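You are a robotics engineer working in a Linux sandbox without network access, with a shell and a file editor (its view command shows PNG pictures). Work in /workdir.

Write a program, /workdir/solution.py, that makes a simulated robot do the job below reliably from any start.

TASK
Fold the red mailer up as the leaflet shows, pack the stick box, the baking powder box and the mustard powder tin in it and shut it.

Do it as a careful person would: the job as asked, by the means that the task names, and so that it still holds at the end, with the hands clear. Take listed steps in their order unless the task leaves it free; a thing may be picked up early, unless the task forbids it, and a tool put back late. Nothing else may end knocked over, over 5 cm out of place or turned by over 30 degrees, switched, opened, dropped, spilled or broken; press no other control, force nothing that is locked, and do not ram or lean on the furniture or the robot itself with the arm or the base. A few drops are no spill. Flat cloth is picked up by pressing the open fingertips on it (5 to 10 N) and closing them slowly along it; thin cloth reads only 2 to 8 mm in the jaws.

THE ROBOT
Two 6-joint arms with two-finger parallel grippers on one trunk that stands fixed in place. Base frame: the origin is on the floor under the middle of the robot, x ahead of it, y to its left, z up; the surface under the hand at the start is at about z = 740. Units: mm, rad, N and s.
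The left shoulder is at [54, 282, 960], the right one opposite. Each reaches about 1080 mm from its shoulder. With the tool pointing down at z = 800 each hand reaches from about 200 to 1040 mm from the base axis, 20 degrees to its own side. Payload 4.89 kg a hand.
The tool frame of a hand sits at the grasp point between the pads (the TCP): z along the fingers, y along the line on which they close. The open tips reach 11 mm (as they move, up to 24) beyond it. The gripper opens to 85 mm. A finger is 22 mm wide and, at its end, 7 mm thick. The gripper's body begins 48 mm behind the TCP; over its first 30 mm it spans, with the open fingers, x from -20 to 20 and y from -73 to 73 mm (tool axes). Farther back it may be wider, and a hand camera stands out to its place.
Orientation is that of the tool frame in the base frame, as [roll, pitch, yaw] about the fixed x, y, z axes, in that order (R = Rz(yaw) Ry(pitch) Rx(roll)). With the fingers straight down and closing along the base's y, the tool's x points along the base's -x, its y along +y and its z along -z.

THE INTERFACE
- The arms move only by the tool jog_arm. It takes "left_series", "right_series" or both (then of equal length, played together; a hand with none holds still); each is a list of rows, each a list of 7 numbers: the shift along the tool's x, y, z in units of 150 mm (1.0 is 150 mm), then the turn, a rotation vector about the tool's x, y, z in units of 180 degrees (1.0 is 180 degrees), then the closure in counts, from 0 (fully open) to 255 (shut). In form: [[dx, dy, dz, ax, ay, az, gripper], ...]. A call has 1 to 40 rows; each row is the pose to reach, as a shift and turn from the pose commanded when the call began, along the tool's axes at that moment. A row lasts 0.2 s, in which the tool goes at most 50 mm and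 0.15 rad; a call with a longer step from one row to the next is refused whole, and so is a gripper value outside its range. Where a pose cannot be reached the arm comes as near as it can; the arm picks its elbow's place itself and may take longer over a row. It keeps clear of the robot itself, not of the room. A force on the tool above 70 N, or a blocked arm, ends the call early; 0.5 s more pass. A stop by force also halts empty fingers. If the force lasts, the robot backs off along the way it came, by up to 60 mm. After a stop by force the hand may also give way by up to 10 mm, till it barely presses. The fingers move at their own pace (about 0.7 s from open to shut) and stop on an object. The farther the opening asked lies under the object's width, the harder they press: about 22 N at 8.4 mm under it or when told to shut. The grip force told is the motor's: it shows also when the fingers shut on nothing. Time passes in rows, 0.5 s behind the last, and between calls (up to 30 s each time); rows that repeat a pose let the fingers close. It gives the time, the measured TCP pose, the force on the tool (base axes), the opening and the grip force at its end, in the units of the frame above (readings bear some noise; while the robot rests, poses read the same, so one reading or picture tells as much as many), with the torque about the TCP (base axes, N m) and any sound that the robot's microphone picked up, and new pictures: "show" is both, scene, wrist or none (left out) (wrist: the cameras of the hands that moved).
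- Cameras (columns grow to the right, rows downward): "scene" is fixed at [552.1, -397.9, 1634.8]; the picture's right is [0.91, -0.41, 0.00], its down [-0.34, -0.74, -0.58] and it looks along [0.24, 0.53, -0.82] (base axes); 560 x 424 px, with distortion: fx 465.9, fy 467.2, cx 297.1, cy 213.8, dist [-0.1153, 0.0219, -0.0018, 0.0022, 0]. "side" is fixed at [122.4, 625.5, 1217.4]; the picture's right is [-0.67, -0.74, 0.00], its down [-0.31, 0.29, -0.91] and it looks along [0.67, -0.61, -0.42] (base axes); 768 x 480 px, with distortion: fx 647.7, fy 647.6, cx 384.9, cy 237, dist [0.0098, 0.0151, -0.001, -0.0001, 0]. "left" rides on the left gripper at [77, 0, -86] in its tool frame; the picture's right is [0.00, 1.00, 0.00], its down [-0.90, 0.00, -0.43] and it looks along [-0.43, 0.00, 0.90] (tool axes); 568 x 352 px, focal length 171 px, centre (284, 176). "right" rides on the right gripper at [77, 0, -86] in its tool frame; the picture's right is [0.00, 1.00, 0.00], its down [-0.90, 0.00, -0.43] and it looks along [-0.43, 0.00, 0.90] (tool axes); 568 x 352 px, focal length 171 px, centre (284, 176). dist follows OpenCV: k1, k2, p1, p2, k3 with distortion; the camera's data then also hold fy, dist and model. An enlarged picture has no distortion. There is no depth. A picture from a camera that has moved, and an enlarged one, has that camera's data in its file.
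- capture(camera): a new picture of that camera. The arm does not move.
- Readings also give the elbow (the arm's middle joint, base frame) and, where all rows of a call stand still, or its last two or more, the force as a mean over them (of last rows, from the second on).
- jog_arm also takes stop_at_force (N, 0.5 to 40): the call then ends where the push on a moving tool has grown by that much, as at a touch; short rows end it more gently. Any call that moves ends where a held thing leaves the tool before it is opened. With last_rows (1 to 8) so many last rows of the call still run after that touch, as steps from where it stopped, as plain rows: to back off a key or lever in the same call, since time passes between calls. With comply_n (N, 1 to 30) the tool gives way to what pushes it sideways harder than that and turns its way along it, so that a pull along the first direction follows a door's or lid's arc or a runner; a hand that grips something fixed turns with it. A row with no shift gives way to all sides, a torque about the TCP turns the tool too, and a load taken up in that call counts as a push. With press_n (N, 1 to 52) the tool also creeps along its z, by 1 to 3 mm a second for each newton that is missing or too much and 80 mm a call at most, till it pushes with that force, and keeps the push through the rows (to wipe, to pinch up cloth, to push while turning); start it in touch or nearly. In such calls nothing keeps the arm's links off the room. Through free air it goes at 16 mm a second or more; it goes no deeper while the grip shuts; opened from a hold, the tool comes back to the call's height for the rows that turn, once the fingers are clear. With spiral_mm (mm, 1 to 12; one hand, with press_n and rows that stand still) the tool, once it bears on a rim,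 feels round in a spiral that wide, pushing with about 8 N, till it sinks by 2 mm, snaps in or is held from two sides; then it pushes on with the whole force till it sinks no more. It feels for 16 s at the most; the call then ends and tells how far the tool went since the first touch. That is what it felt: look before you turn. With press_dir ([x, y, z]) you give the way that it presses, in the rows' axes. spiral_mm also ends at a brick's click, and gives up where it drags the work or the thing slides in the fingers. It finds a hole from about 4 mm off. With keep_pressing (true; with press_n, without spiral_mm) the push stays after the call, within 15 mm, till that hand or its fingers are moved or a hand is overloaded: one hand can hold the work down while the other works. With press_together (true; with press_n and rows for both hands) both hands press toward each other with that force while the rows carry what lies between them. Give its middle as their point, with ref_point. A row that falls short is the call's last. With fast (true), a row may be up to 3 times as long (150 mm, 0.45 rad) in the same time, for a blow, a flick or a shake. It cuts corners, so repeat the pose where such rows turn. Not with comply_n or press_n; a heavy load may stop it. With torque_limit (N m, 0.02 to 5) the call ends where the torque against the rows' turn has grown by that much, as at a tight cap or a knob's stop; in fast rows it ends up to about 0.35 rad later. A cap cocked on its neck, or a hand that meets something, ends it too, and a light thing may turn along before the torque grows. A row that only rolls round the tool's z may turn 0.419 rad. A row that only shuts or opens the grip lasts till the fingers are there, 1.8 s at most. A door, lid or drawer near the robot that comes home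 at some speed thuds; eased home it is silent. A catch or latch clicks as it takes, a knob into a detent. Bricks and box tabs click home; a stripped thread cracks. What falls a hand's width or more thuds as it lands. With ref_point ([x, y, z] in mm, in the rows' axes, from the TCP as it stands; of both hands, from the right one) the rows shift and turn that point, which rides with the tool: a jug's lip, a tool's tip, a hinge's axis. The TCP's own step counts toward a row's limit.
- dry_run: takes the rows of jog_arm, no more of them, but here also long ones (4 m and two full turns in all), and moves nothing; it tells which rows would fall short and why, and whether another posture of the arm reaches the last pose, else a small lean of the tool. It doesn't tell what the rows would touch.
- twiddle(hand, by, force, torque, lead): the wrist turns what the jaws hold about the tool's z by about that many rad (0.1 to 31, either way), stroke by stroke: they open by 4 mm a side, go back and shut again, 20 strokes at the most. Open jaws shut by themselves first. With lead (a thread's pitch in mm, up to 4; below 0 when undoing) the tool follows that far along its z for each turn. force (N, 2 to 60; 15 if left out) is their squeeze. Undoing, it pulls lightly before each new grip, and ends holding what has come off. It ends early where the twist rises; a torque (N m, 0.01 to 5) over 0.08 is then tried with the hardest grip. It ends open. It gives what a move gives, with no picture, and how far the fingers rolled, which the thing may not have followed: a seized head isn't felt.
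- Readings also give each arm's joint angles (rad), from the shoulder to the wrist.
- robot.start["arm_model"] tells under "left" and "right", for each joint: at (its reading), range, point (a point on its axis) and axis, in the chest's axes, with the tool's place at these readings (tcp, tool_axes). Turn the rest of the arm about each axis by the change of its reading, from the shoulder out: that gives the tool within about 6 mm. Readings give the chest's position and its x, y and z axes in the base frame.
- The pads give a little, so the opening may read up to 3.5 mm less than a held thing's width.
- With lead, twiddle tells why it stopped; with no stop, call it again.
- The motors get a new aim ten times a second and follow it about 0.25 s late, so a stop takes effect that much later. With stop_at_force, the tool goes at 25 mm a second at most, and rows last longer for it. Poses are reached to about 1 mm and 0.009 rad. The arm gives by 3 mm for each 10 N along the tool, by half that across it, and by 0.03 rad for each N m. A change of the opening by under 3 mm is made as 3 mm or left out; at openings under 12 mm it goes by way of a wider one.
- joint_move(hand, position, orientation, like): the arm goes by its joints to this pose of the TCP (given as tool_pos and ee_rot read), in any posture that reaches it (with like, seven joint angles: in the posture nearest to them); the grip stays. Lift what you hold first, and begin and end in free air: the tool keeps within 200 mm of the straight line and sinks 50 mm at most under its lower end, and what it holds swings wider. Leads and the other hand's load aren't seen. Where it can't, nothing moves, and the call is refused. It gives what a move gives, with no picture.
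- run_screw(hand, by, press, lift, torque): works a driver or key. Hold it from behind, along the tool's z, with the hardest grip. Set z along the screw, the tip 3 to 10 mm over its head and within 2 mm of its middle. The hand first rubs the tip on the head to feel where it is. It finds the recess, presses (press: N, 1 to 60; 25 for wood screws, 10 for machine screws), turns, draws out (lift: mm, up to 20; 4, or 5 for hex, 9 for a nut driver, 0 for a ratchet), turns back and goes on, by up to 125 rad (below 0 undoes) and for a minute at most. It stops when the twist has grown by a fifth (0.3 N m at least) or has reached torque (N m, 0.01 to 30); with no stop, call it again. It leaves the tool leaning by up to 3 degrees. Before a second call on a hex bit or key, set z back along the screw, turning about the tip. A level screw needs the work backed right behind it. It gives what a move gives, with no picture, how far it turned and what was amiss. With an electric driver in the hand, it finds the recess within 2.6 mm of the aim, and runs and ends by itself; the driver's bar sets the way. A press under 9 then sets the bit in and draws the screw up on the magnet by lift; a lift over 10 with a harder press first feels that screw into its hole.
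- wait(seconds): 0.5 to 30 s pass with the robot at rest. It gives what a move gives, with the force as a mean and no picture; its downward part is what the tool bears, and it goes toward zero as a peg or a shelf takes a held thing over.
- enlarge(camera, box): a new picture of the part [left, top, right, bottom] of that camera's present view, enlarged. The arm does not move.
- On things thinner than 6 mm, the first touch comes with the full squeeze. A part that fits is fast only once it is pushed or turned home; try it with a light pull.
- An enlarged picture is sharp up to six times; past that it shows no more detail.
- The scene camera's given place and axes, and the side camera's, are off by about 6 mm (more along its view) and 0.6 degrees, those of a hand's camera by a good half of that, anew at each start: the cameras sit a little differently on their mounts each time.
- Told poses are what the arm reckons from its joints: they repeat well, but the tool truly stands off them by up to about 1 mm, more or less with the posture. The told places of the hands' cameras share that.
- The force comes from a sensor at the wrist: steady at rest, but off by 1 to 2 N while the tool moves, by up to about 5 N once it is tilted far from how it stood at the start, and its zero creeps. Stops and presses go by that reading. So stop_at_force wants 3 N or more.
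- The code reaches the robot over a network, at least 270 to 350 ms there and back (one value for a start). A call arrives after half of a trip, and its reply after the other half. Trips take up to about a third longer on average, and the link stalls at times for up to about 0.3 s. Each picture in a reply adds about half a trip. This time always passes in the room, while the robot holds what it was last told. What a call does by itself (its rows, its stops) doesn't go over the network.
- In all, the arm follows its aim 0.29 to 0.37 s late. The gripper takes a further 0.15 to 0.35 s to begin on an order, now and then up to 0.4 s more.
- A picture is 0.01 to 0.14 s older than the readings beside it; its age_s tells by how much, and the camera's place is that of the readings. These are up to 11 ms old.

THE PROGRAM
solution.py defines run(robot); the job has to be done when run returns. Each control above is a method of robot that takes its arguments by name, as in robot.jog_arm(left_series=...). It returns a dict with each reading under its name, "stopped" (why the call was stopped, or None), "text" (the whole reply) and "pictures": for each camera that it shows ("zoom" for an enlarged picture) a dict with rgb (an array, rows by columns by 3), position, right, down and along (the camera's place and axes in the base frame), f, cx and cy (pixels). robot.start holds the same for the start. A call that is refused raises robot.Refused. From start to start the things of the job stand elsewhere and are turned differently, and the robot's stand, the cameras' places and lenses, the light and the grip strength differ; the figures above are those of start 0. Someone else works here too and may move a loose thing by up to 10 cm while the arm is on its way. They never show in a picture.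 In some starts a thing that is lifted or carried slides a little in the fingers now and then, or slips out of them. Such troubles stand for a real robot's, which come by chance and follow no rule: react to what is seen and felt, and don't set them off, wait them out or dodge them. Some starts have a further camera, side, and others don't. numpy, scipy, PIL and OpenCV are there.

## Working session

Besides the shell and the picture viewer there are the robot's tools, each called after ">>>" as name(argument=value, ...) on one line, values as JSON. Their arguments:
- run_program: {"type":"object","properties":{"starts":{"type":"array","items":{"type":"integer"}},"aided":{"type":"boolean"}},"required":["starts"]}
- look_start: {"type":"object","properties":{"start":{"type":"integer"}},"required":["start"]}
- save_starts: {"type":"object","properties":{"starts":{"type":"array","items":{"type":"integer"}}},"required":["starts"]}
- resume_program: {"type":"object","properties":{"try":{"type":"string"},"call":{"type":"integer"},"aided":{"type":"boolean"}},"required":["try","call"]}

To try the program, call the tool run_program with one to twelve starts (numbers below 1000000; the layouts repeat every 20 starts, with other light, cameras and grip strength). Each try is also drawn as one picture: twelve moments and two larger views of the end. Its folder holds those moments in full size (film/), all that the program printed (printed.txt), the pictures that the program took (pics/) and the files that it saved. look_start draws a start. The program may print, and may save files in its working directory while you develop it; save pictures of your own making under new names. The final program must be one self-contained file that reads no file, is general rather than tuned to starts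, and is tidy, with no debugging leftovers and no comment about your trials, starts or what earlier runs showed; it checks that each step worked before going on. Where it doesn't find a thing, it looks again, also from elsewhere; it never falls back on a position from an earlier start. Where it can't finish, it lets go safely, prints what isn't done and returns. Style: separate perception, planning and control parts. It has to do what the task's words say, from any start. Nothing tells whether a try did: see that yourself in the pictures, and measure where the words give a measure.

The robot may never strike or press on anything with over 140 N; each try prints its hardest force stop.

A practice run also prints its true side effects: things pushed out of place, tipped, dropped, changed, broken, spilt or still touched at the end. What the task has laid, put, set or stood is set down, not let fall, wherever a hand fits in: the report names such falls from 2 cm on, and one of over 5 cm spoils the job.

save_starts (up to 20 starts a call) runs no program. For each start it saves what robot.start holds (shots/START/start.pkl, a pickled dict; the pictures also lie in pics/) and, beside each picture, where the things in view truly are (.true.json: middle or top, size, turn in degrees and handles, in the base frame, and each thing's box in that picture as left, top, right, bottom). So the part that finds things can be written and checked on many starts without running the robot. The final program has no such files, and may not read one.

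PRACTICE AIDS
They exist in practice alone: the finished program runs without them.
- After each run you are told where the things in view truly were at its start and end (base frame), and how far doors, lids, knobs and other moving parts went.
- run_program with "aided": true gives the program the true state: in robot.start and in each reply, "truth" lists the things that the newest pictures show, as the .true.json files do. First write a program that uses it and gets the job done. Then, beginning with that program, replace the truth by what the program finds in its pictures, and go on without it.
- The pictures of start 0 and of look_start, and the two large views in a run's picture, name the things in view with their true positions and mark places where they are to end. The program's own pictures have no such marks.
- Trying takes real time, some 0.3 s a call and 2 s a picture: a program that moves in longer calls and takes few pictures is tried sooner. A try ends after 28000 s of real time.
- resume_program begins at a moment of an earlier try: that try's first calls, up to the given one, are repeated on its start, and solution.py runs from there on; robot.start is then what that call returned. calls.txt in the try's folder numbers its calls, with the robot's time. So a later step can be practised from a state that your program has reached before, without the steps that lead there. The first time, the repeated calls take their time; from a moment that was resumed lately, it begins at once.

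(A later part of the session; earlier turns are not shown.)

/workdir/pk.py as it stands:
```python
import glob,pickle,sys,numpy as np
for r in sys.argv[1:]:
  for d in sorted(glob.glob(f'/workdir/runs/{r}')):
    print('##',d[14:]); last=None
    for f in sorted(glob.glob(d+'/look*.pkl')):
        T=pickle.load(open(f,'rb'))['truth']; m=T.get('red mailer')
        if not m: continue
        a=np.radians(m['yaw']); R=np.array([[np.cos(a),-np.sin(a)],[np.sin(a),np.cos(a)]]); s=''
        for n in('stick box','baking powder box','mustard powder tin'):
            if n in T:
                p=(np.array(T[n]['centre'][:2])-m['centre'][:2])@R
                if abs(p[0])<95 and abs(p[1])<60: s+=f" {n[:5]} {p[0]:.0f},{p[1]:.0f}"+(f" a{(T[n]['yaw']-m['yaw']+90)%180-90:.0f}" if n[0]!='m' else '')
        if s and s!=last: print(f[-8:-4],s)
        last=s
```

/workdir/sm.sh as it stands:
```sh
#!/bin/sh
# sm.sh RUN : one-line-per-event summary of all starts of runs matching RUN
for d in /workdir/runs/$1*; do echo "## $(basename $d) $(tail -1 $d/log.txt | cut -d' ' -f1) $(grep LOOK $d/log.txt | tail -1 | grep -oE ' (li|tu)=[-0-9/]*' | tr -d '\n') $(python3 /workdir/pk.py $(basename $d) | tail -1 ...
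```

>>> run_program(starts=[55,56,57,58,40,43,44,59], aided=true)

```text
start 55: the program ran to its end; ended at 1093 s after 436 calls; force stops 0; side effects: none; picture: runs/088_start55/film.png
truly, at the start (base frame, mm): red mailer middle [640.0, 49.0, 741.0], turned -150.0 degrees; stick box middle [516.0, 310.0, 749.0], turned -1.0 degrees; red mailer inside top [642.0, 45.0, 743.0], turned -150.0 degrees; baking powder box middle [680.0, -304.0, 749.0], turned 22.0 degrees; mustard powder tin middle [498.0, -374.0, 749.0], turned -41.0 degrees; red mailer right lid wing middle [632.0, -162.0, 741.0], turned to 0.0 degrees (shut 90.0, open 0.0); red mailer tuck flap middle [771.0, -179.0, 741.0], turned to -0.0 degrees (shut 90.0, open 0.0); red mailer front wall middle [595.0, 127.0, 741.0], turned to 0.0 degrees (shut 90.0, open 0.0); red mailer right front ear middle [492.0, 66.0, 741.0], turned to -0.0 degrees (shut 90.0, open 0.0); red mailer lid middle [729.0, -106.0, 741.0], turned to -0.0 degrees (shut 90.0, open 0.0); red mailer right back ear middle [580.0, -88.0, 741.0], turned to 0.0 degrees (shut 90.0, open 0.0); red mailer left front ear middle [700.0, 186.0, 741.0], turned to -0.0 degrees (shut 90.0, open 0.0); red mailer right outer wall middle [526.0, -17.0, 741.0], turned to -0.0 degrees (shut 90.0, open 0.0); red mailer right wall top middle [494.0, -35.0, 741.0], turned to 0.0 degrees (shut 90.0, open 0.0); red mailer back wall middle [685.0, -29.0, 741.0], turned to -0.0 degrees (shut 90.0, open 0.0); red mailer left outer wall middle [754.0, 115.0, 741.0], turned to -0.0 degrees (shut 90.0, open 0.0)
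truly, at the end (base frame, mm): red mailer middle [558.0, -1.0, 741.0], turned -85.0 degrees; stick box middle [592.0, -1.0, 752.0], turned -85.0 degrees; red mailer inside top [562.0, -1.0, 743.0], turned -85.0 degrees; baking powder box middle [544.0, -48.0, 752.0], turned 94.0 degrees; mustard powder tin middle [535.0, 36.0, 752.0], turned -20.0 degrees; red mailer right wall top middle [566.0, -96.0, 808.0], turned to 90.6 degrees (shut 90.0, open 0.0); red mailer right outer wall middle [566.0, -99.0, 775.0], turned to 89.6 degrees (shut 90.0, open 0.0); red mailer right front ear middle [534.0, -98.0, 774.0], turned to 89.5 degrees (shut 90.0, open 0.0); red mailer right lid wing middle [567.0, -88.0, 781.0], turned to 89.1 degrees (shut 90.0, open 0.0); red mailer right inner wall middle [566.0, -92.0, 775.0], turned to 88.8 degrees (shut 90.0, open 0.0); red mailer right back ear middle [597.0, -93.0, 773.0], turned to 89.5 degrees (shut 90.0, open 0.0); red mailer lid middle [558.0, -1.0, 806.0], turned to 91.3 degrees (shut 90.0, open 0.0); red mailer front wall middle [501.0, -6.0, 775.0], turned to 89.3 degrees (shut 90.0, open 0.0); red mailer tuck flap middle [504.0, -6.0, 774.0], turned to 88.3 degrees (shut 90.0, open 0.0); red mailer back wall middle [613.0, 4.0, 775.0], turned to 91.1 degrees (shut 90.0, open 0.0); red mailer left wall top middle [549.0, 94.0, 809.0], turned to 88.9 degrees (shut 90.0, open 0.0)
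truly, parts that move: red mailer right lid wing turns from 90 (shut) to 0 (open) degrees: 0 at the start, 0 to 168.5 on the way, 89.1 at the end; red mailer tuck flap turns from 90 (shut) to 0 (open) degrees: -0 at the start, -0 to 118.4 on the way, 88.3 at the end; red mailer front wall turns from 90 (shut) to 0 (open) degrees: 0 at the start, 0 to 143.6 on the way, 89.3 at the end; red mailer right front ear turns from 90 (shut) to 0 (open) degrees: -0 at the start, -10.6 to 162.8 on the way, 89.5 at the end; red mailer lid turns from 90 (shut) to 0 (open) degrees: -0 at the start, -35.1 to 91.3 on the way, 91.3 at the end; red mailer right back ear turns from 90 (shut) to 0 (open) degrees: 0 at the start, -15.2 to 159.1 on the way, 89.5 at the end; red mailer left front ear turns from 90 (shut) to 0 (open) degrees: -0 at the start, -10.4 to 160.2 on the way, 89.5 at the end; red mailer right outer wall turns from 90 (shut) to 0 (open) degrees: -0 at the start, -0 to 90.9 on the way, 89.6 at the end
shut the lid: the lid doesn't stay shut

start 56: the program ran to its end; ended at 1142 s after 445 calls; force stops 1, the hardest at 70 N; side effects: none; picture: runs/088_start56/film.png
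truly, at the start (base frame, mm): red mailer middle [536.0, 28.0, 741.0], turned -26.0 degrees; stick box middle [472.0, 356.0, 749.0], turned -137.0 degrees; red mailer inside top [538.0, 31.0, 743.0], turned -26.0 degrees; baking powder box middle [531.0, -299.0, 749.0], turned 120.0 degrees; mustard powder tin middle [674.0, -203.0, 749.0], turned -157.0 degrees; red mailer tuck flap middle [654.0, 263.0, 741.0], turned to -0.0 degrees (shut 90.0, open 0.0); red mailer lid middle [616.0, 187.0, 741.0], turned to -0.0 degrees (shut 90.0, open 0.0); red mailer right lid wing middle [716.0, 138.0, 741.0], turned to 0.0 degrees (shut 90.0, open 0.0); red mailer left lid wing middle [516.0, 237.0, 741.0], turned to 0.0 degrees (shut 90.0, open 0.0); red mailer back wall middle [577.0, 108.0, 741.0], turned to -0.0 degrees (shut 90.0, open 0.0); red mailer right front ear middle [604.0, -105.0, 741.0], turned to -0.0 degrees (shut 90.0, open 0.0); red mailer right back ear middle [683.0, 53.0, 741.0], turned to 0.0 degrees (shut 90.0, open 0.0); red mailer left back ear middle [468.0, 160.0, 741.0], turned to 0.0 degrees (shut 90.0, open 0.0); red mailer right inner wall middle [720.0, -64.0, 741.0], turned to 0.0 degrees (shut 90.0, open 0.0); red mailer right wall top middle [688.0, -48.0, 741.0], turned to 0.0 degrees (shut 90.0, open 0.0); mailer leaflet middle [932.0, 40.0, 873.0], turned -94.0 degrees
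truly, at the end (base frame, mm): red mailer middle [508.0, -8.0, 741.0], turned -92.0 degrees; stick box middle [538.0, -16.0, 752.0], turned 88.0 degrees; red mailer inside top [512.0, -8.0, 743.0], turned -92.0 degrees; baking powder box middle [486.0, -53.0, 752.0], turned -93.0 degrees; mustard powder tin middle [490.0, 32.0, 752.0], turned -159.0 degrees
truly, parts that move: red mailer tuck flap turns from 90 (shut) to 0 (open) degrees: -0 at the start, -0 to 112.5 on the way, 88.3 at the end; red mailer lid turns from 90 (shut) to 0 (open) degrees: -0 at the start, -35.3 to 91.3 on the way, 91.3 at the end; red mailer right lid wing turns from 90 (shut) to 0 (open) degrees: 0 at the start, -1.9 to 170.1 on the way, 89.4 at the end; red mailer left lid wing turns from 90 (shut) to 0 (open) degrees: 0 at the start, -3.5 to 168.4 on the way, 89.1 at the end; red mailer back wall turns from 90 (shut) to 0 (open) degrees: -0 at the start, -0.1 to 146.3 on the way, 91.1 at the end; red mailer right front ear turns from 90 (shut) to 0 (open) degrees: -0 at the start, -12.5 to 163.4 on the way, 89.5 at the end; red mailer right back ear turns from 90 (shut) to 0 (open) degrees: 0 at the start, -16.5 to 157 on the way, 89.5 at the end; red mailer left back ear turns from 90 (shut) to 0 (open) degrees: 0 at the start, -16.5 to 160.6 on the way, 89.5 at the end
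The mailer is folded, packed and shut.

start 57: the program ran to its end; ended at 1100 s after 443 calls; force stops 1, the hardest at 70 N; side effects: none; picture: runs/088_start57/film.png
truly, at the start (base frame, mm): red mailer middle [648.0, 9.0, 741.0], turned -127.0 degrees; stick box middle [555.0, 238.0, 749.0], turned 11.0 degrees; red mailer inside top [652.0, 7.0, 743.0], turned -127.0 degrees; baking powder box middle [686.0, -300.0, 749.0], turned 20.0 degrees; mustard powder tin middle [723.0, -454.0, 749.0], turned 4.0 degrees; red mailer front wall middle [577.0, 64.0, 741.0], turned to 0.0 degrees (shut 90.0, open 0.0); red mailer left front ear middle [651.0, 159.0, 741.0], turned to -0.0 degrees (shut 90.0, open 0.0); red mailer right front ear middle [505.0, -32.0, 741.0], turned to -0.0 degrees (shut 90.0, open 0.0); red mailer left outer wall middle [729.0, 114.0, 741.0], turned to -0.0 degrees (shut 90.0, open 0.0); red mailer left wall top middle [751.0, 144.0, 741.0], turned to 0.0 degrees (shut 90.0, open 0.0); red mailer right outer wall middle [568.0, -96.0, 741.0], turned to -0.0 degrees (shut 90.0, open 0.0); red mailer right inner wall middle [524.0, -154.0, 741.0], turned to 0.0 degrees (shut 90.0, open 0.0); red mailer left inner wall middle [773.0, 172.0, 741.0], turned to 0.0 degrees (shut 90.0, open 0.0); red mailer right wall top middle [546.0, -125.0, 741.0], turned to 0.0 degrees (shut 90.0, open 0.0); red mailer back wall middle [720.0, -45.0, 741.0], turned to -0.0 degrees (shut 90.0, open 0.0); red mailer right back ear middle [646.0, -140.0, 741.0], turned to 0.0 degrees (shut 90.0, open 0.0)
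truly, at the end (base frame, mm): red mailer middle [600.0, -2.0, 741.0], turned -87.0 degrees; stick box middle [631.0, -5.0, 752.0], turned -86.0 degrees; red mailer inside top [604.0, -2.0, 743.0], turned -87.0 degrees; baking powder box middle [580.0, -46.0, 752.0], turned 92.0 degrees; mustard powder tin middle [576.0, 36.0, 752.0], turned 18.0 degrees
truly, parts that move: red mailer front wall turns from 90 (shut) to 0 (open) degrees: 0 at the start, 0 to 144.9 on the way, 89.3 at the end; red mailer left front ear turns from 90 (shut) to 0 (open) degrees: -0 at the start, -12.1 to 162.1 on the way, 89.5 at the end; red mailer right front ear turns from 90 (shut) to 0 (open) degrees: -0 at the start, -12.3 to 159.7 on the way, 89.5 at the end; red mailer left outer wall turns from 90 (shut) to 0 (open) degrees: -0 at the start, -0 to 90.4 on the way, 89.6 at the end; red mailer left wall top turns from 90 (shut) to 0 (open) degrees: 0 at the start, -2.2 to 94.1 on the way, 89.5 at the end; red mailer right outer wall turns from 90 (shut) to 0 (open) degrees: -0 at the start, -0 to 90.5 on the way, 89.6 at the end; red mailer right inner wall turns from 90 (shut) to 0 (open) degrees: 0 at the start, 0 to 136.1 on the way, 88.9 at the end; red mailer left inner wall turns from 90 (shut) to 0 (open) degrees: 0 at the start, 0 to 137.2 on the way, 89.9 at the end
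The mailer is folded, packed and shut.

start 58: the program ran to its end; ended at 1203 s after 443 calls; force stops 0; side effects: none; picture: runs/088_start58/film.png
truly, at the start (base frame, mm): red mailer middle [585.0, -131.0, 741.0], turned -66.0 degrees; stick box middle [708.0, 265.0, 749.0], turned 134.0 degrees; red mailer inside top [589.0, -129.0, 743.0], turned -66.0 degrees; baking powder box middle [799.0, -275.0, 749.0], turned -85.0 degrees; mustard powder tin middle [551.0, -361.0, 749.0], turned -28.0 degrees; red mailer left inner wall middle [503.0, 57.0, 741.0], turned to 0.0 degrees (shut 90.0, open 0.0); red mailer left wall top middle [517.0, 24.0, 741.0], turned to 0.0 degrees (shut 90.0, open 0.0); red mailer left back ear middle [618.0, 15.0, 741.0], turned to 0.0 degrees (shut 90.0, open 0.0); red mailer left outer wall middle [532.0, -10.0, 741.0], turned to -0.0 degrees (shut 90.0, open 0.0); red mailer left lid wing middle [704.0, 43.0, 741.0], turned to 0.0 degrees (shut 90.0, open 0.0); red mailer left front ear middle [456.0, -57.0, 741.0], turned to -0.0 degrees (shut 90.0, open 0.0); red mailer right inner wall middle [668.0, -319.0, 741.0], turned to 0.0 degrees (shut 90.0, open 0.0); red mailer right front ear middle [552.0, -276.0, 741.0], turned to -0.0 degrees (shut 90.0, open 0.0); red mailer right wall top middle [653.0, -285.0, 741.0], turned to 0.0 degrees (shut 90.0, open 0.0); red mailer right outer wall middle [638.0, -252.0, 741.0], turned to -0.0 degrees (shut 90.0, open 0.0); red mailer back wall middle [668.0, -95.0, 741.0], turned to -0.0 degrees (shut 90.0, open 0.0)
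truly, at the end (base frame, mm): red mailer middle [604.0, -1.0, 741.0], turned -88.0 degrees; stick box middle [634.0, -7.0, 752.0], turned 92.0 degrees; red mailer inside top [608.0, -1.0, 743.0], turned -88.0 degrees; baking powder box middle [584.0, -49.0, 752.0], turned 91.0 degrees; mustard powder tin middle [582.0, 37.0, 752.0], turned 2.0 degrees
truly, parts that move: red mailer left inner wall turns from 90 (shut) to 0 (open) degrees: 0 at the start, 0 to 136.1 on the way, 89.7 at the end; red mailer left wall top turns from 90 (shut) to 0 (open) degrees: 0 at the start, -2.2 to 94.1 on the way, 89.7 at the end; red mailer left back ear turns from 90 (shut) to 0 (open) degrees: 0 at the start, -16.1 to 160 on the way, 89.5 at the end; red mailer left outer wall turns from 90 (shut) to 0 (open) degrees: -0 at the start, -0 to 90.5 on the way, 89.6 at the end; red mailer left lid wing turns from 90 (shut) to 0 (open) degrees: 0 at the start, -2.1 to 167.1 on the way, 89.1 at the end; red mailer left front ear turns from 90 (shut) to 0 (open) degrees: -0 at the start, -11.5 to 161.9 on the way, 89.5 at the end; red mailer right inner wall turns from 90 (shut) to 0 (open) degrees: 0 at the start, 0 to 136.9 on the way, 88.3 at the end; red mailer right front ear turns from 90 (shut) to 0 (open) degrees: -0 at the start, -11.7 to 162.2 on the way, 89.5 at the end
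The mailer is folded, packed and shut.

start 40: the program ran to its end; ended at 1020 s after 384 calls; force stops 0; side effects: none; picture: runs/088_start40/film.png
truly, at the start (base frame, mm): red mailer middle [694.0, 46.0, 741.0], turned -81.0 degrees; stick box middle [784.0, 383.0, 749.0], turned 92.0 degrees; red mailer inside top [698.0, 47.0, 743.0], turned -81.0 degrees; baking powder box middle [971.0, -245.0, 749.0], turned 135.0 degrees; mustard powder tin middle [931.0, -143.0, 749.0], turned -16.0 degrees; red mailer right inner wall middle [727.0, -156.0, 741.0], turned to 0.0 degrees (shut 90.0, open 0.0); red mailer right front ear middle [626.0, -87.0, 741.0], turned to -0.0 degrees (shut 90.0, open 0.0); red mailer right wall top middle [721.0, -121.0, 741.0], turned to 0.0 degrees (shut 90.0, open 0.0); red mailer right outer wall middle [715.0, -84.0, 741.0], turned to -0.0 degrees (shut 90.0, open 0.0); red mailer left inner wall middle [661.0, 249.0, 741.0], turned to 0.0 degrees (shut 90.0, open 0.0); red mailer left wall top middle [667.0, 213.0, 741.0], turned to 0.0 degrees (shut 90.0, open 0.0); red mailer left front ear middle [587.0, 150.0, 741.0], turned to -0.0 degrees (shut 90.0, open 0.0); red mailer right back ear middle [801.0, -58.0, 741.0], turned to 0.0 degrees (shut 90.0, open 0.0); red mailer left outer wall middle [673.0, 176.0, 741.0], turned to -0.0 degrees (shut 90.0, open 0.0); red mailer front wall middle [606.0, 32.0, 741.0], turned to 0.0 degrees (shut 90.0, open 0.0); red mailer left back ear middle [762.0, 179.0, 741.0], turned to 0.0 degrees (shut 90.0, open 0.0)
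truly, at the end (base frame, mm): red mailer middle [644.0, 0.0, 741.0], turned -92.0 degrees; stick box middle [678.0, -3.0, 752.0], turned -91.0 degrees; red mailer inside top [648.0, 0.0, 743.0], turned -92.0 degrees; baking powder box middle [760.0, -312.0, 749.0], turned -170.0 degrees; mustard powder tin middle [780.0, -426.0, 749.0], turned 125.0 degrees; red mailer right back ear middle [674.0, -96.0, 774.0], turned to 89.5 degrees (shut 90.0, open 0.0); red mailer right outer wall middle [642.0, -99.0, 775.0], turned to 89.6 degrees (shut 90.0, open 0.0); red mailer right wall top middle [642.0, -95.0, 808.0], turned to 91.4 degrees (shut 90.0, open 0.0); red mailer right inner wall middle [642.0, -92.0, 775.0], turned to 88.0 degrees (shut 90.0, open 0.0); red mailer right lid wing middle [709.0, -89.0, 868.0], turned to 90.4 degrees (shut 90.0, open 0.0); red mailer right front ear middle [610.0, -94.0, 774.0], turned to 89.5 degrees (shut 90.0, open 0.0); red mailer back wall middle [702.0, -2.0, 775.0], turned to 88.9 degrees (shut 90.0, open 0.0); red mailer lid middle [732.0, -2.0, 855.0], turned to -31.5 degrees (shut 90.0, open 0.0); red mailer tuck flap middle [757.0, -3.0, 931.0], turned to 40.1 degrees (shut 90.0, open 0.0); red mailer front wall middle [587.0, 1.0, 775.0], turned to 89.0 degrees (shut 90.0, open 0.0); red mailer left lid wing middle [713.0, 85.0, 868.0], turned to 89.9 degrees (shut 90.0, open 0.0)
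truly, parts that move: red mailer right inner wall turns from 90 (shut) to 0 (open) degrees: 0 at the start, 0 to 138.2 on the way, 88 at the end; red mailer right front ear turns from 90 (shut) to 0 (open) degrees: -0 at the start, -12.3 to 162.1 on the way, 89.5 at the end; red mailer right wall top turns from 90 (shut) to 0 (open) degrees: 0 at the start, -2.2 to 94.2 on the way, 91.4 at the end; red mailer right outer wall turns from 90 (shut) to 0 (open) degrees: -0 at the start, -0 to 90.5 on the way, 89.6 at the end; red mailer left inner wall turns from 90 (shut) to 0 (open) degrees: 0 at the start, 0 to 137 on the way, 88.3 at the end; red mailer left wall top turns from 90 (shut) to 0 (open) degrees: 0 at the start, -2.1 to 93.9 on the way, 91.1 at the end; red mailer left front ear turns from 90 (shut) to 0 (open) degrees: -0 at the start, -12.4 to 162.2 on the way, 89.5 at the end; red mailer right back ear turns from 90 (shut) to 0 (open) degrees: 0 at the start, -15.4 to 162 on the way, 89.5 at the end
pack the things: the baking powder box slipped in the fingers

start 43: the program ran to its end; ended at 1060 s after 424 calls; force stops 0; side effects: none; picture: runs/088_start43/film.png
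truly, at the start (base frame, mm): red mailer middle [589.0, -41.0, 741.0], turned -79.0 degrees; stick box middle [727.0, 240.0, 749.0], turned 179.0 degrees; red mailer inside top [593.0, -40.0, 743.0], turned -79.0 degrees; baking powder box middle [676.0, -363.0, 749.0], turned -67.0 degrees; mustard powder tin middle [510.0, -275.0, 749.0], turned 58.0 degrees; red mailer left inner wall middle [550.0, 160.0, 741.0], turned to 0.0 degrees (shut 90.0, open 0.0); red mailer left wall top middle [557.0, 125.0, 741.0], turned to 0.0 degrees (shut 90.0, open 0.0); red mailer left outer wall middle [564.0, 89.0, 741.0], turned to -0.0 degrees (shut 90.0, open 0.0); red mailer left front ear middle [479.0, 60.0, 741.0], turned to -0.0 degrees (shut 90.0, open 0.0); red mailer left back ear middle [653.0, 94.0, 741.0], turned to 0.0 degrees (shut 90.0, open 0.0); red mailer right inner wall middle [627.0, -243.0, 741.0], turned to 0.0 degrees (shut 90.0, open 0.0); red mailer left lid wing middle [743.0, 102.0, 741.0], turned to 0.0 degrees (shut 90.0, open 0.0); red mailer front wall middle [501.0, -58.0, 741.0], turned to 0.0 degrees (shut 90.0, open 0.0); red mailer right wall top middle [621.0, -207.0, 741.0], turned to 0.0 degrees (shut 90.0, open 0.0); red mailer back wall middle [677.0, -24.0, 741.0], turned to -0.0 degrees (shut 90.0, open 0.0); red mailer right outer wall middle [614.0, -171.0, 741.0], turned to -0.0 degrees (shut 90.0, open 0.0)
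truly, at the end (base frame, mm): red mailer middle [606.0, 3.0, 741.0], turned -87.0 degrees; stick box middle [639.0, 3.0, 752.0], turned 94.0 degrees; red mailer inside top [610.0, 3.0, 743.0], turned -87.0 degrees; baking powder box middle [588.0, -44.0, 752.0], turned -88.0 degrees; mustard powder tin middle [584.0, 41.0, 752.0], turned 60.0 degrees
truly, parts that move: red mailer left inner wall turns from 90 (shut) to 0 (open) degrees: 0 at the start, 0 to 136.6 on the way, 89.6 at the end; red mailer left wall top turns from 90 (shut) to 0 (open) degrees: 0 at the start, -2.2 to 94.4 on the way, 89.8 at the end; red mailer left outer wall turns from 90 (shut) to 0 (open) degrees: -0 at the start, -0 to 90.4 on the way, 89.6 at the end; red mailer left front ear turns from 90 (shut) to 0 (open) degrees: -0 at the start, -11.1 to 161.1 on the way, 89.5 at the end; red mailer left back ear turns from 90 (shut) to 0 (open) degrees: 0 at the start, -15.6 to 160.9 on the way, 89.5 at the end; red mailer right inner wall turns from 90 (shut) to 0 (open) degrees: 0 at the start, 0 to 136.6 on the way, 88.6 at the end; red mailer left lid wing turns from 90 (shut) to 0 (open) degrees: 0 at the start, -2.3 to 169.2 on the way, 89.1 at the end; red mailer front wall turns from 90 (shut) to 0 (open) degrees: 0 at the start, 0 to 143.9 on the way, 89.3 at the end
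The mailer is folded, packed and shut.

start 44: the program ran to its end; ended at 1182 s after 451 calls; force stops 1, the hardest at 70 N; side effects: none; picture: runs/088_start44/film.png
truly, at the start (base frame, mm): red mailer middle [660.0, -72.0, 741.0], turned -61.0 degrees; stick box middle [758.0, 355.0, 749.0], turned 21.0 degrees; red mailer inside top [664.0, -70.0, 743.0], turned -61.0 degrees; baking powder box middle [555.0, -313.0, 749.0], turned 175.0 degrees; mustard powder tin middle [784.0, -423.0, 749.0], turned 146.0 degrees; red mailer left inner wall middle [561.0, 108.0, 741.0], turned to 0.0 degrees (shut 90.0, open 0.0); red mailer left wall top middle [579.0, 76.0, 741.0], turned to 0.0 degrees (shut 90.0, open 0.0); red mailer left outer wall middle [596.0, 44.0, 741.0], turned to -0.0 degrees (shut 90.0, open 0.0); red mailer left front ear middle [525.0, -10.0, 741.0], turned to -0.0 degrees (shut 90.0, open 0.0); red mailer left back ear middle [680.0, 76.0, 741.0], turned to 0.0 degrees (shut 90.0, open 0.0); red mailer front wall middle [582.0, -115.0, 741.0], turned to 0.0 degrees (shut 90.0, open 0.0); red mailer left lid wing middle [762.0, 112.0, 741.0], turned to 0.0 degrees (shut 90.0, open 0.0); red mailer back wall middle [739.0, -28.0, 741.0], turned to -0.0 degrees (shut 90.0, open 0.0); red mailer right front ear middle [641.0, -220.0, 741.0], turned to -0.0 degrees (shut 90.0, open 0.0); red mailer lid middle [817.0, 14.0, 741.0], turned to -0.0 degrees (shut 90.0, open 0.0); red mailer right wall top middle [742.0, -220.0, 741.0], turned to 0.0 degrees (shut 90.0, open 0.0)
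truly, at the end (base frame, mm): red mailer middle [606.0, -7.0, 741.0], turned -92.0 degrees; stick box middle [639.0, -14.0, 752.0], turned -92.0 degrees; red mailer inside top [610.0, -7.0, 743.0], turned -92.0 degrees; baking powder box middle [585.0, -50.0, 752.0], turned -93.0 degrees; mustard powder tin middle [588.0, 33.0, 752.0], turned 145.0 degrees; red mailer right wall top middle [603.0, -102.0, 808.0], turned to 91.6 degrees (shut 90.0, open 0.0); red mailer right outer wall middle [603.0, -105.0, 775.0], turned to 89.6 degrees (shut 90.0, open 0.0); red mailer right front ear middle [571.0, -101.0, 774.0], turned to 89.5 degrees (shut 90.0, open 0.0); red mailer right lid wing middle [604.0, -94.0, 781.0], turned to 89.7 degrees (shut 90.0, open 0.0); red mailer right inner wall middle [603.0, -98.0, 775.0], turned to 87.8 degrees (shut 90.0, open 0.0); red mailer right back ear middle [634.0, -103.0, 773.0], turned to 89.5 degrees (shut 90.0, open 0.0); red mailer lid middle [606.0, -7.0, 806.0], turned to 91.3 degrees (shut 90.0, open 0.0); red mailer front wall middle [549.0, -5.0, 775.0], turned to 89.3 degrees (shut 90.0, open 0.0); red mailer tuck flap middle [552.0, -5.0, 774.0], turned to 88.3 degrees (shut 90.0, open 0.0); red mailer back wall middle [662.0, -9.0, 775.0], turned to 91.1 degrees (shut 90.0, open 0.0); red mailer left wall top middle [609.0, 88.0, 809.0], turned to 89.4 degrees (shut 90.0, open 0.0)
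truly, parts that move: red mailer left inner wall turns from 90 (shut) to 0 (open) degrees: 0 at the start, 0 to 137.7 on the way, 90 at the end; red mailer left wall top turns from 90 (shut) to 0 (open) degrees: 0 at the start, -2.2 to 94.3 on the way, 89.4 at the end; red mailer left outer wall turns from 90 (shut) to 0 (open) degrees: -0 at the start, -0 to 90.5 on the way, 89.6 at the end; red mailer left front ear turns from 90 (shut) to 0 (open) degrees: -0 at the start, -12.8 to 161.5 on the way, 89.5 at the end; red mailer left back ear turns from 90 (shut) to 0 (open) degrees: 0 at the start, -15.4 to 159.9 on the way, 89.5 at the end; red mailer front wall turns from 90 (shut) to 0 (open) degrees: 0 at the start, 0 to 145 on the way, 89.3 at the end; red mailer left lid wing turns from 90 (shut) to 0 (open) degrees: 0 at the start, -4.2 to 169.1 on the way, 89.1 at the end; red mailer back wall turns from 90 (shut) to 0 (open) degrees: -0 at the start, -0.1 to 147.2 on the way, 91.1 at the end
shut the lid: the lid doesn't stay shut

start 59: the program ran to its end; ended at 1095 s after 427 calls; force stops 0; side effects: none; picture: runs/088_start59/film.png
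truly, at the start (base frame, mm): red mailer middle [694.0, -46.0, 741.0], turned -107.0 degrees; stick box middle [621.0, 217.0, 749.0], turned -93.0 degrees; red mailer inside top [697.0, -47.0, 743.0], turned -107.0 degrees; baking powder box middle [783.0, -430.0, 749.0], turned -148.0 degrees; mustard powder tin middle [821.0, -322.0, 749.0], turned -178.0 degrees; red mailer left front ear middle [645.0, 95.0, 741.0], turned to -0.0 degrees (shut 90.0, open 0.0); red mailer left outer wall middle [733.0, 80.0, 741.0], turned to -0.0 degrees (shut 90.0, open 0.0); red mailer left wall top middle [744.0, 116.0, 741.0], turned to 0.0 degrees (shut 90.0, open 0.0); red mailer left inner wall middle [755.0, 150.0, 741.0], turned to 0.0 degrees (shut 90.0, open 0.0); red mailer front wall middle [608.0, -19.0, 741.0], turned to 0.0 degrees (shut 90.0, open 0.0); red mailer right inner wall middle [633.0, -241.0, 741.0], turned to 0.0 degrees (shut 90.0, open 0.0); red mailer right wall top middle [643.0, -207.0, 741.0], turned to 0.0 degrees (shut 90.0, open 0.0); red mailer left back ear middle [814.0, 43.0, 741.0], turned to 0.0 degrees (shut 90.0, open 0.0); red mailer right outer wall middle [654.0, -172.0, 741.0], turned to -0.0 degrees (shut 90.0, open 0.0); red mailer right back ear middle [743.0, -187.0, 741.0], turned to 0.0 degrees (shut 90.0, open 0.0); red mailer back wall middle [780.0, -72.0, 741.0], turned to -0.0 degrees (shut 90.0, open 0.0)
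truly, at the end (base frame, mm): red mailer middle [646.0, -4.0, 741.0], turned -86.0 degrees; stick box middle [679.0, -5.0, 752.0], turned -86.0 degrees; red mailer inside top [650.0, -3.0, 743.0], turned -86.0 degrees; baking powder box middle [629.0, -50.0, 752.0], turned -87.0 degrees; mustard powder tin middle [623.0, 34.0, 752.0], turned -143.0 degrees
truly, parts that move: red mailer left front ear turns from 90 (shut) to 0 (open) degrees: -0 at the start, -11.1 to 162 on the way, 89.5 at the end; red mailer left outer wall turns from 90 (shut) to 0 (open) degrees: -0 at the start, -0 to 90.4 on the way, 89.6 at the end; red mailer left wall top turns from 90 (shut) to 0 (open) degrees: 0 at the start, -2.3 to 94.3 on the way, 89.6 at the end; red mailer left inner wall turns from 90 (shut) to 0 (open) degrees: 0 at the start, -0.4 to 137.1 on the way, 89.7 at the end; red mailer front wall turns from 90 (shut) to 0 (open) degrees: 0 at the start, 0 to 144 on the way, 89.3 at the end; red mailer right inner wall turns from 90 (shut) to 0 (open) degrees: 0 at the start, 0 to 136.8 on the way, 88.6 at the end; red mailer right wall top turns from 90 (shut) to 0 (open) degrees: 0 at the start, -2.1 to 93.9 on the way, 90.8 at the end; red mailer left back ear turns from 90 (shut) to 0 (open) degrees: 0 at the start, -14.5 to 159.8 on the way, 89.5 at the end
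The mailer is folded, packed and shut.
```

```bash
cd /workdir; ./sm.sh 088; for s in 55 44 56; do echo == $s; tail -4 runs/088_start$s/log.txt | cut -c1-330; tail -8 runs/088_start$s/calls_log.txt | cut -c1-140; done; tail -12 runs/088_start40/log.txt | cut -c1-250
```

```text
## 088_start40 [384]  li=-34/-32 tu=40/40 0373  stick 2,34 a1 | pack the things: the baking powder box slipped in the fingers|
[384] TROUBLE put_in the baking powder box slipped in the fingers
## 088_start43 [423]  li=86/91 tu=100/88 0423  stick 2,33 a1 bakin 46,-20 a-1 musta -39,-20 | The mailer is folded, packed and shut.|
## 088_start44 [451]  li=86/91 tu=98/88 0451  stick 6,33 a0 bakin 44,-19 a-1 musta -39,-19 | shut the lid: the lid doesn't stay shut|
[319] STOP stopped in row 1 (right hand): the force on the tool passed its limit at 70 N (the readings are from after the stop); the command
## 088_start55 [436]  li=86/91 tu=100/88 0436  stick 3,34 a0 bakin 46,-18 a-1 musta -39,-20 | shut the lid: the lid doesn't stay shut|
## 088_start56 [444]  li=91/91 tu=88/88 0444  stick 7,30 a0 bakin 46,-20 a-1 musta -39,-19 | The mailer is folded, packed and shut.|
[309] STOP stopped in row 1 (right hand): the force on the tool passed its limit at 70 N (the readings are from after the stop); the command
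## 088_start57 [442]  li=91/91 tu=88/88 0442  stick 5,31 a1 bakin 43,-22 a-1 musta -39,-22 | The mailer is folded, packed and shut.|
[256] STOP stopped in row 1 (right hand): the force on the tool passed its limit at 70 N (the readings are from after the stop); the command
## 088_start58 [442]  li=89/91 tu=100/88 0442  stick 7,30 a0 bakin 47,-22 a-1 musta -39,-21 | The mailer is folded, packed and shut.|
## 088_start59 [426]  li=91/91 tu=88/88 0426  stick 3,33 a0 bakin 45,-20 a-1 musta -40,-20 | The mailer is folded, packed and shut.|
== 55
[420] pinch side wall 9.4 [-0.1 -0.3 -0.1]
[422] LOOK r sup 0.73 mis 0.000 0.6s at [560.4   0.7 -85.3] err [-0.6  1.7 -0.3] tilt 0 fr=88/89 ba=90/89 li=-33/-31 tu=40 feR=90 beR=90 oR=89 tR=90 iR=90/88 wR=87/88 feL=90/90 beL=90/90 oL=92/90 tL=40/91 iL=78/90 wL=88/88 
[436] LOOK r sup 0.81 mis 0.007 1.1s at [557.8  -1.  -85.2] err [-0.2 -0.  -0.2] tilt 0 fr=89/89 ba=92/91 li=86/91 tu=100/88 feR=90/90 beR=90/90 oR=90/90 tR=90/91 iR=90/89 wR=87/89 feL=90 beL=90 oL=96 tL=41/89 iL=78 wL=88 
[436] > recover
[428] l 18  [-486.   -71.4  340.1] F [ 1.  -0.1  0.6] w 23.4 [562.0, 0.0, 741.0] -85.0 0 fr=89 ba=90 li=15 tu=112 tR=91 iR=89 wR=88 beL=90 t
[429] r 20  [  0.7 -40.8 109.2] F [ 0.9 -2.1  1.7] w 40.2 [558.0, -1.0, 741.0] -86.0 0 fr=89 ba=91 li=61 tu=118 feR=90 tR=91 wR=88 feL=90 tL
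[430] r 10  [ -0.4 -37.9 100. ] F [ 0.2 -1.   1.9] w 44.8 [560.0, 0.0, 741.0] -85.0 0 fr=89 ba=91 li=75 tu=102 feR=90 tR=91 wR=89 feL=90 tL=
[431] r 12  [  0.2 -56.8  72.8] F [ 1.1 -1.4  2.2] w 85.0 [558.0, -1.0, 741.0] -85.0 0 fr=89 li=86 tu=93 feR=90 tR=91 iR=89 wR=89 feL=90 tL=
[432] r 8 10 [  0.5 -56.2  66.3] F [ 0.8 -1.1  9.5] w 85.8 [558.0, -1.0, 741.0] -85.0 0 fr=89 li=91 tu=88 feR=90 tR=91 iR=89 wR=89 feL=90 tL
[433] r 5  [  0.2 -56.4 102.2] F [ 0.1 -1.1 -1.3] w 85.0 [558.0, -1.0, 741.0] -85.0 0 fr=89 li=91 tu=88 feR=90 tR=91 iR=89 wR=89 feL=90 tL=8
[434] r 4  [   0.  -156.4  222. ] F [-0.2 -1.5 -0.8] w 85.0 [558.0, -1.0, 741.0] -85.0 0 fr=89 li=91 tu=88 feR=90 tR=91 iR=89 wR=89 feL=90 t
[435] r 20  [193.3 -20.8 155.2] F [ 0.8 -1.5 -1.7] w 85.0 [558.0, -1.0, 741.0] -85.0 0 fr=89 ba=91 li=91 tu=88 feR=90 beR=90 oR=90 tR=91 iR=
== 44
[435] pinch side wall 9.8 [-0.4  0.3 -0.5]
[437] LOOK r sup 0.84 mis 0.001 0.5s at [605.3  -6.7 -91.9] err [0.3 0.3 0.1] tilt 0 fr=89/89 ba=89/89 li=-31/-31 tu=40 feR=90 beR=90 oR=89 tR=90 iR=90/88 wR=88/90 feL=90/90 beL=90/90 oL=92/90 tL=41/91 iL=77/90 wL=88/89 
[451] LOOK r sup 0.83 mis 0.007 1.0s at [605.6  -8.  -92. ] err [-0.4 -1.  -0. ] tilt 0 fr=89/89 ba=92/91 li=86/91 tu=98/88 feR=90/90 beR=90/90 oR=90/90 tR=90/92 iR=90/88 wR=88/90 feL=90 beL=90 oL=96 tL=42/89 iL=77 wL=88 
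[451] > recover
[443] l 18  [-481.7 -170.2  339.4] F [ 0.2  0.5 -0.7] w 24.6 [606.0, -7.0, 741.0] -92.0 0 fr=89 ba=90 li=14 tu=113 tR=92 iR=88 wR=90 beL=90 
[444] r 20  [ -0.5 -40.4 109.6] F [-0.3 -1.   1. ] w 40.2 [605.0, -7.0, 741.0] -92.0 0 fr=89 ba=91 li=62 tu=115 feR=90 tR=92 wR=90 feL=90 tL
[445] r 10  [  0.1 -37.9  99.8] F [0.5 1.1 0. ] w 42.5 [608.0, -7.0, 741.0] -92.0 0 fr=89 ba=91 li=76 tu=101 feR=90 tR=92 wR=90 feL=90 tL=89
[446] r 12  [ -0.1 -57.   72. ] F [-0.9  0.4  0.9] w 85.0 [606.0, -7.0, 741.0] -92.0 0 fr=89 li=87 tu=92 feR=90 tR=92 iR=88 wR=90 feL=90 tL=
[447] r 8 10 [ -0.1 -55.5  65.9] F [1.7 0.3 9.4] w 86.2 [606.0, -7.0, 741.0] -92.0 0 fr=89 li=91 tu=88 feR=90 tR=92 iR=88 wR=90 feL=90 tL=89
[448] r 5  [ -0.5 -56.4 101.2] F [ 0.3  0.  -1.2] w 85.0 [606.0, -7.0, 741.0] -92.0 0 fr=89 li=91 tu=88 feR=90 tR=92 iR=88 wR=90 feL=90 tL=8
[449] r 4  [   0.4 -156.3  221.5] F [ 0.6 -0.6 -1.1] w 85.0 [606.0, -7.0, 741.0] -92.0 0 fr=89 li=91 tu=88 feR=90 tR=92 iR=88 wR=90 feL=90 t
[450] r 20  [194.3 -21.1 154.4] F [ 0.6 -3.  -0.8] w 85.0 [606.0, -7.0, 741.0] -92.0 0 fr=89 ba=91 li=91 tu=88 feR=90 beR=90 oR=90 tR=92 iR=
== 56
[425] > hold_wall -1
[428] pinch side wall 9.6 [0.2 0.4 1.1]
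[430] LOOK r sup 0.83 mis 0.002 0.5s at [505.5  -7.8 -91.9] err [-0.5  0.2  0.1] tilt 0 fr=89/89 ba=90/89 li=-32/-31 tu=41 feR=90 beR=90 oR=89 tR=41 iR=77/88 wR=88/89 feL=90/90 beL=90/90 oL=90/90 tL=90/91 iL=90/89 wL=87/88 
[444] LOOK r sup 0.84 mis 0.006 1.0s at [507.3  -9.1 -92.1] err [-0.7 -1.1 -0.1] tilt 0 fr=89/89 ba=92/91 li=91/91 tu=88/88 feR=90/90 beR=90/90 oR=90/90 tR=41/91 iR=77/89 wR=88/89 feL=90 beL=90 oL=90 tL=90/90 iL=90 wL=87 
[437] r 20  [  0.5 -41.  109.6] F [0.  2.1 2.2] w 40.0 [507.0, -8.0, 741.0] -92.0 0 fr=89 ba=91 li=63 tu=112 feR=90 tR=91 wR=89 feL=90 tL=90
[438] r 10  [  0.1 -38.  100.1] F [ 0.8 -0.1  2. ] w 42.5 [509.0, -8.0, 741.0] -92.0 0 fr=89 ba=91 li=76 tu=100 feR=90 tR=91 wR=89 feL=90 tL
[439] r 12  [  0.1 -57.1  73. ] F [-1.3  1.8  2.8] w 85.1 [508.0, -8.0, 741.0] -92.0 0 fr=89 li=86 tu=93 feR=90 tR=91 iR=89 wR=89 feL=90 tL=
[440] r 8 10 [ -0.1 -56.3  66.4] F [1.  0.4 8.6] w 85.5 [508.0, -8.0, 741.0] -92.0 0 fr=89 li=91 tu=88 feR=90 tR=91 iR=89 wR=89 feL=90 tL=90
[441] r 5  [  0.2 -57.1 102.5] F [-0.7  0.7 -0.6] w 85.1 [508.0, -8.0, 741.0] -92.0 0 fr=89 li=91 tu=88 feR=90 tR=91 iR=89 wR=89 feL=90 tL=9
[442] r 4  [   0.2 -156.5  223.1] F [-0.8  0.2 -1.1] w 85.1 [508.0, -8.0, 741.0] -92.0 0 fr=89 li=91 tu=88 feR=90 tR=91 iR=89 wR=89 feL=90 t
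[443] r 21  [193.7 -20.7 155.8] F [-0.4 -0.   0.2] w 85.1 [508.0, -8.0, 741.0] -92.0 0 fr=89 ba=91 li=91 tu=88 feR=90 beR=90 oR=90 tR=91 iR=
[445] r 14  [472.3 -39.  340.3] F [-0.9  0.2 -0.4] w 85.1 [508.0, -8.0, 741.0] -92.0 0 
[358] LOOK r sup 0.77 mis 0.004 0.5s at [645.8   2.9 -91.2] err [ 0.8  2.9 -0.2] tilt 0 fr=89/90 ba=90/89 li=-33/-32 tu=40/40 feR=90/90 beR=90/90 oR=89/90 tR=41/91 iR=77/88 wR=89/90 feL=90 beL=90 oL=91 tL=90 iL=90 wL=89/90 
[366] LOOK l sup 0.89 mis 0.006 0.4s at [644.5   0.  -91.3] err [ 0.5  0.  -0.3] tilt 0 fr=89/89 ba=90/89 li=-33/-32 tu=40/40 feR=90 beR=90/90 oR=90 tR=41/91 iR=77 wR=90/90 feL=90 beL=90/90 oL=90 tL=90/91 iL=90/88 wL=91/90 
[366] THING stick 0.92 [645.6  -1.7] 90 0.91 [645.1  -1.9] 90 true [644.0, -2.0, 752.0] -91.0 tilt 0
[373] LOOK l sup 0.85 mis 0.006 0.4s at [644.8   0.5 -91.5] err [0.8 0.5 0.5] tilt 0 fr=89/89 ba=90/89 li=-33/-32 tu=40/40 feR=90 beR=90/90 oR=90 tR=41/91 iR=77/88 wR=90/90 feL=90 beL=90/90 oL=90 tL=90/91 iL=90 wL=91/90 
[373] THING stick 0.90 [681.5  -2.6] 89 0.88 [681.4  -2.4] 89 true [678.0, -3.0, 752.0] -91.0 tilt 0
[373] > put_in
[375] THING bakin 0.97 [ 779.7 -324.6] 180 0.97 [ 779.5 -324.7] 180 true [779.0, -326.0, 749.0] 180.0 tilt 0
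[375] > pick baking powder box
[382] LOOK l sup 0.88 mis 0.037 0.5s at [645.2  -0.8 -91.4] err [ 1.2 -0.8  0.6] tilt 0 fr=89 ba=90 li=-34/-32 tu=40/40 feR=90 beR=90/90 oR=92/90 tR=41 iR=77 wR=90/90 feL=90/90 beL=90/90 oL=89/90 tL=90/91 iL=90/88 wL=89/90 
[384] STOP stopped in row 7 (right hand): the held thing left the tool; the commanded pose is now the measured one
[384] TROUBLE put_in the baking powder box slipped in the fingers
[384] > recover
```

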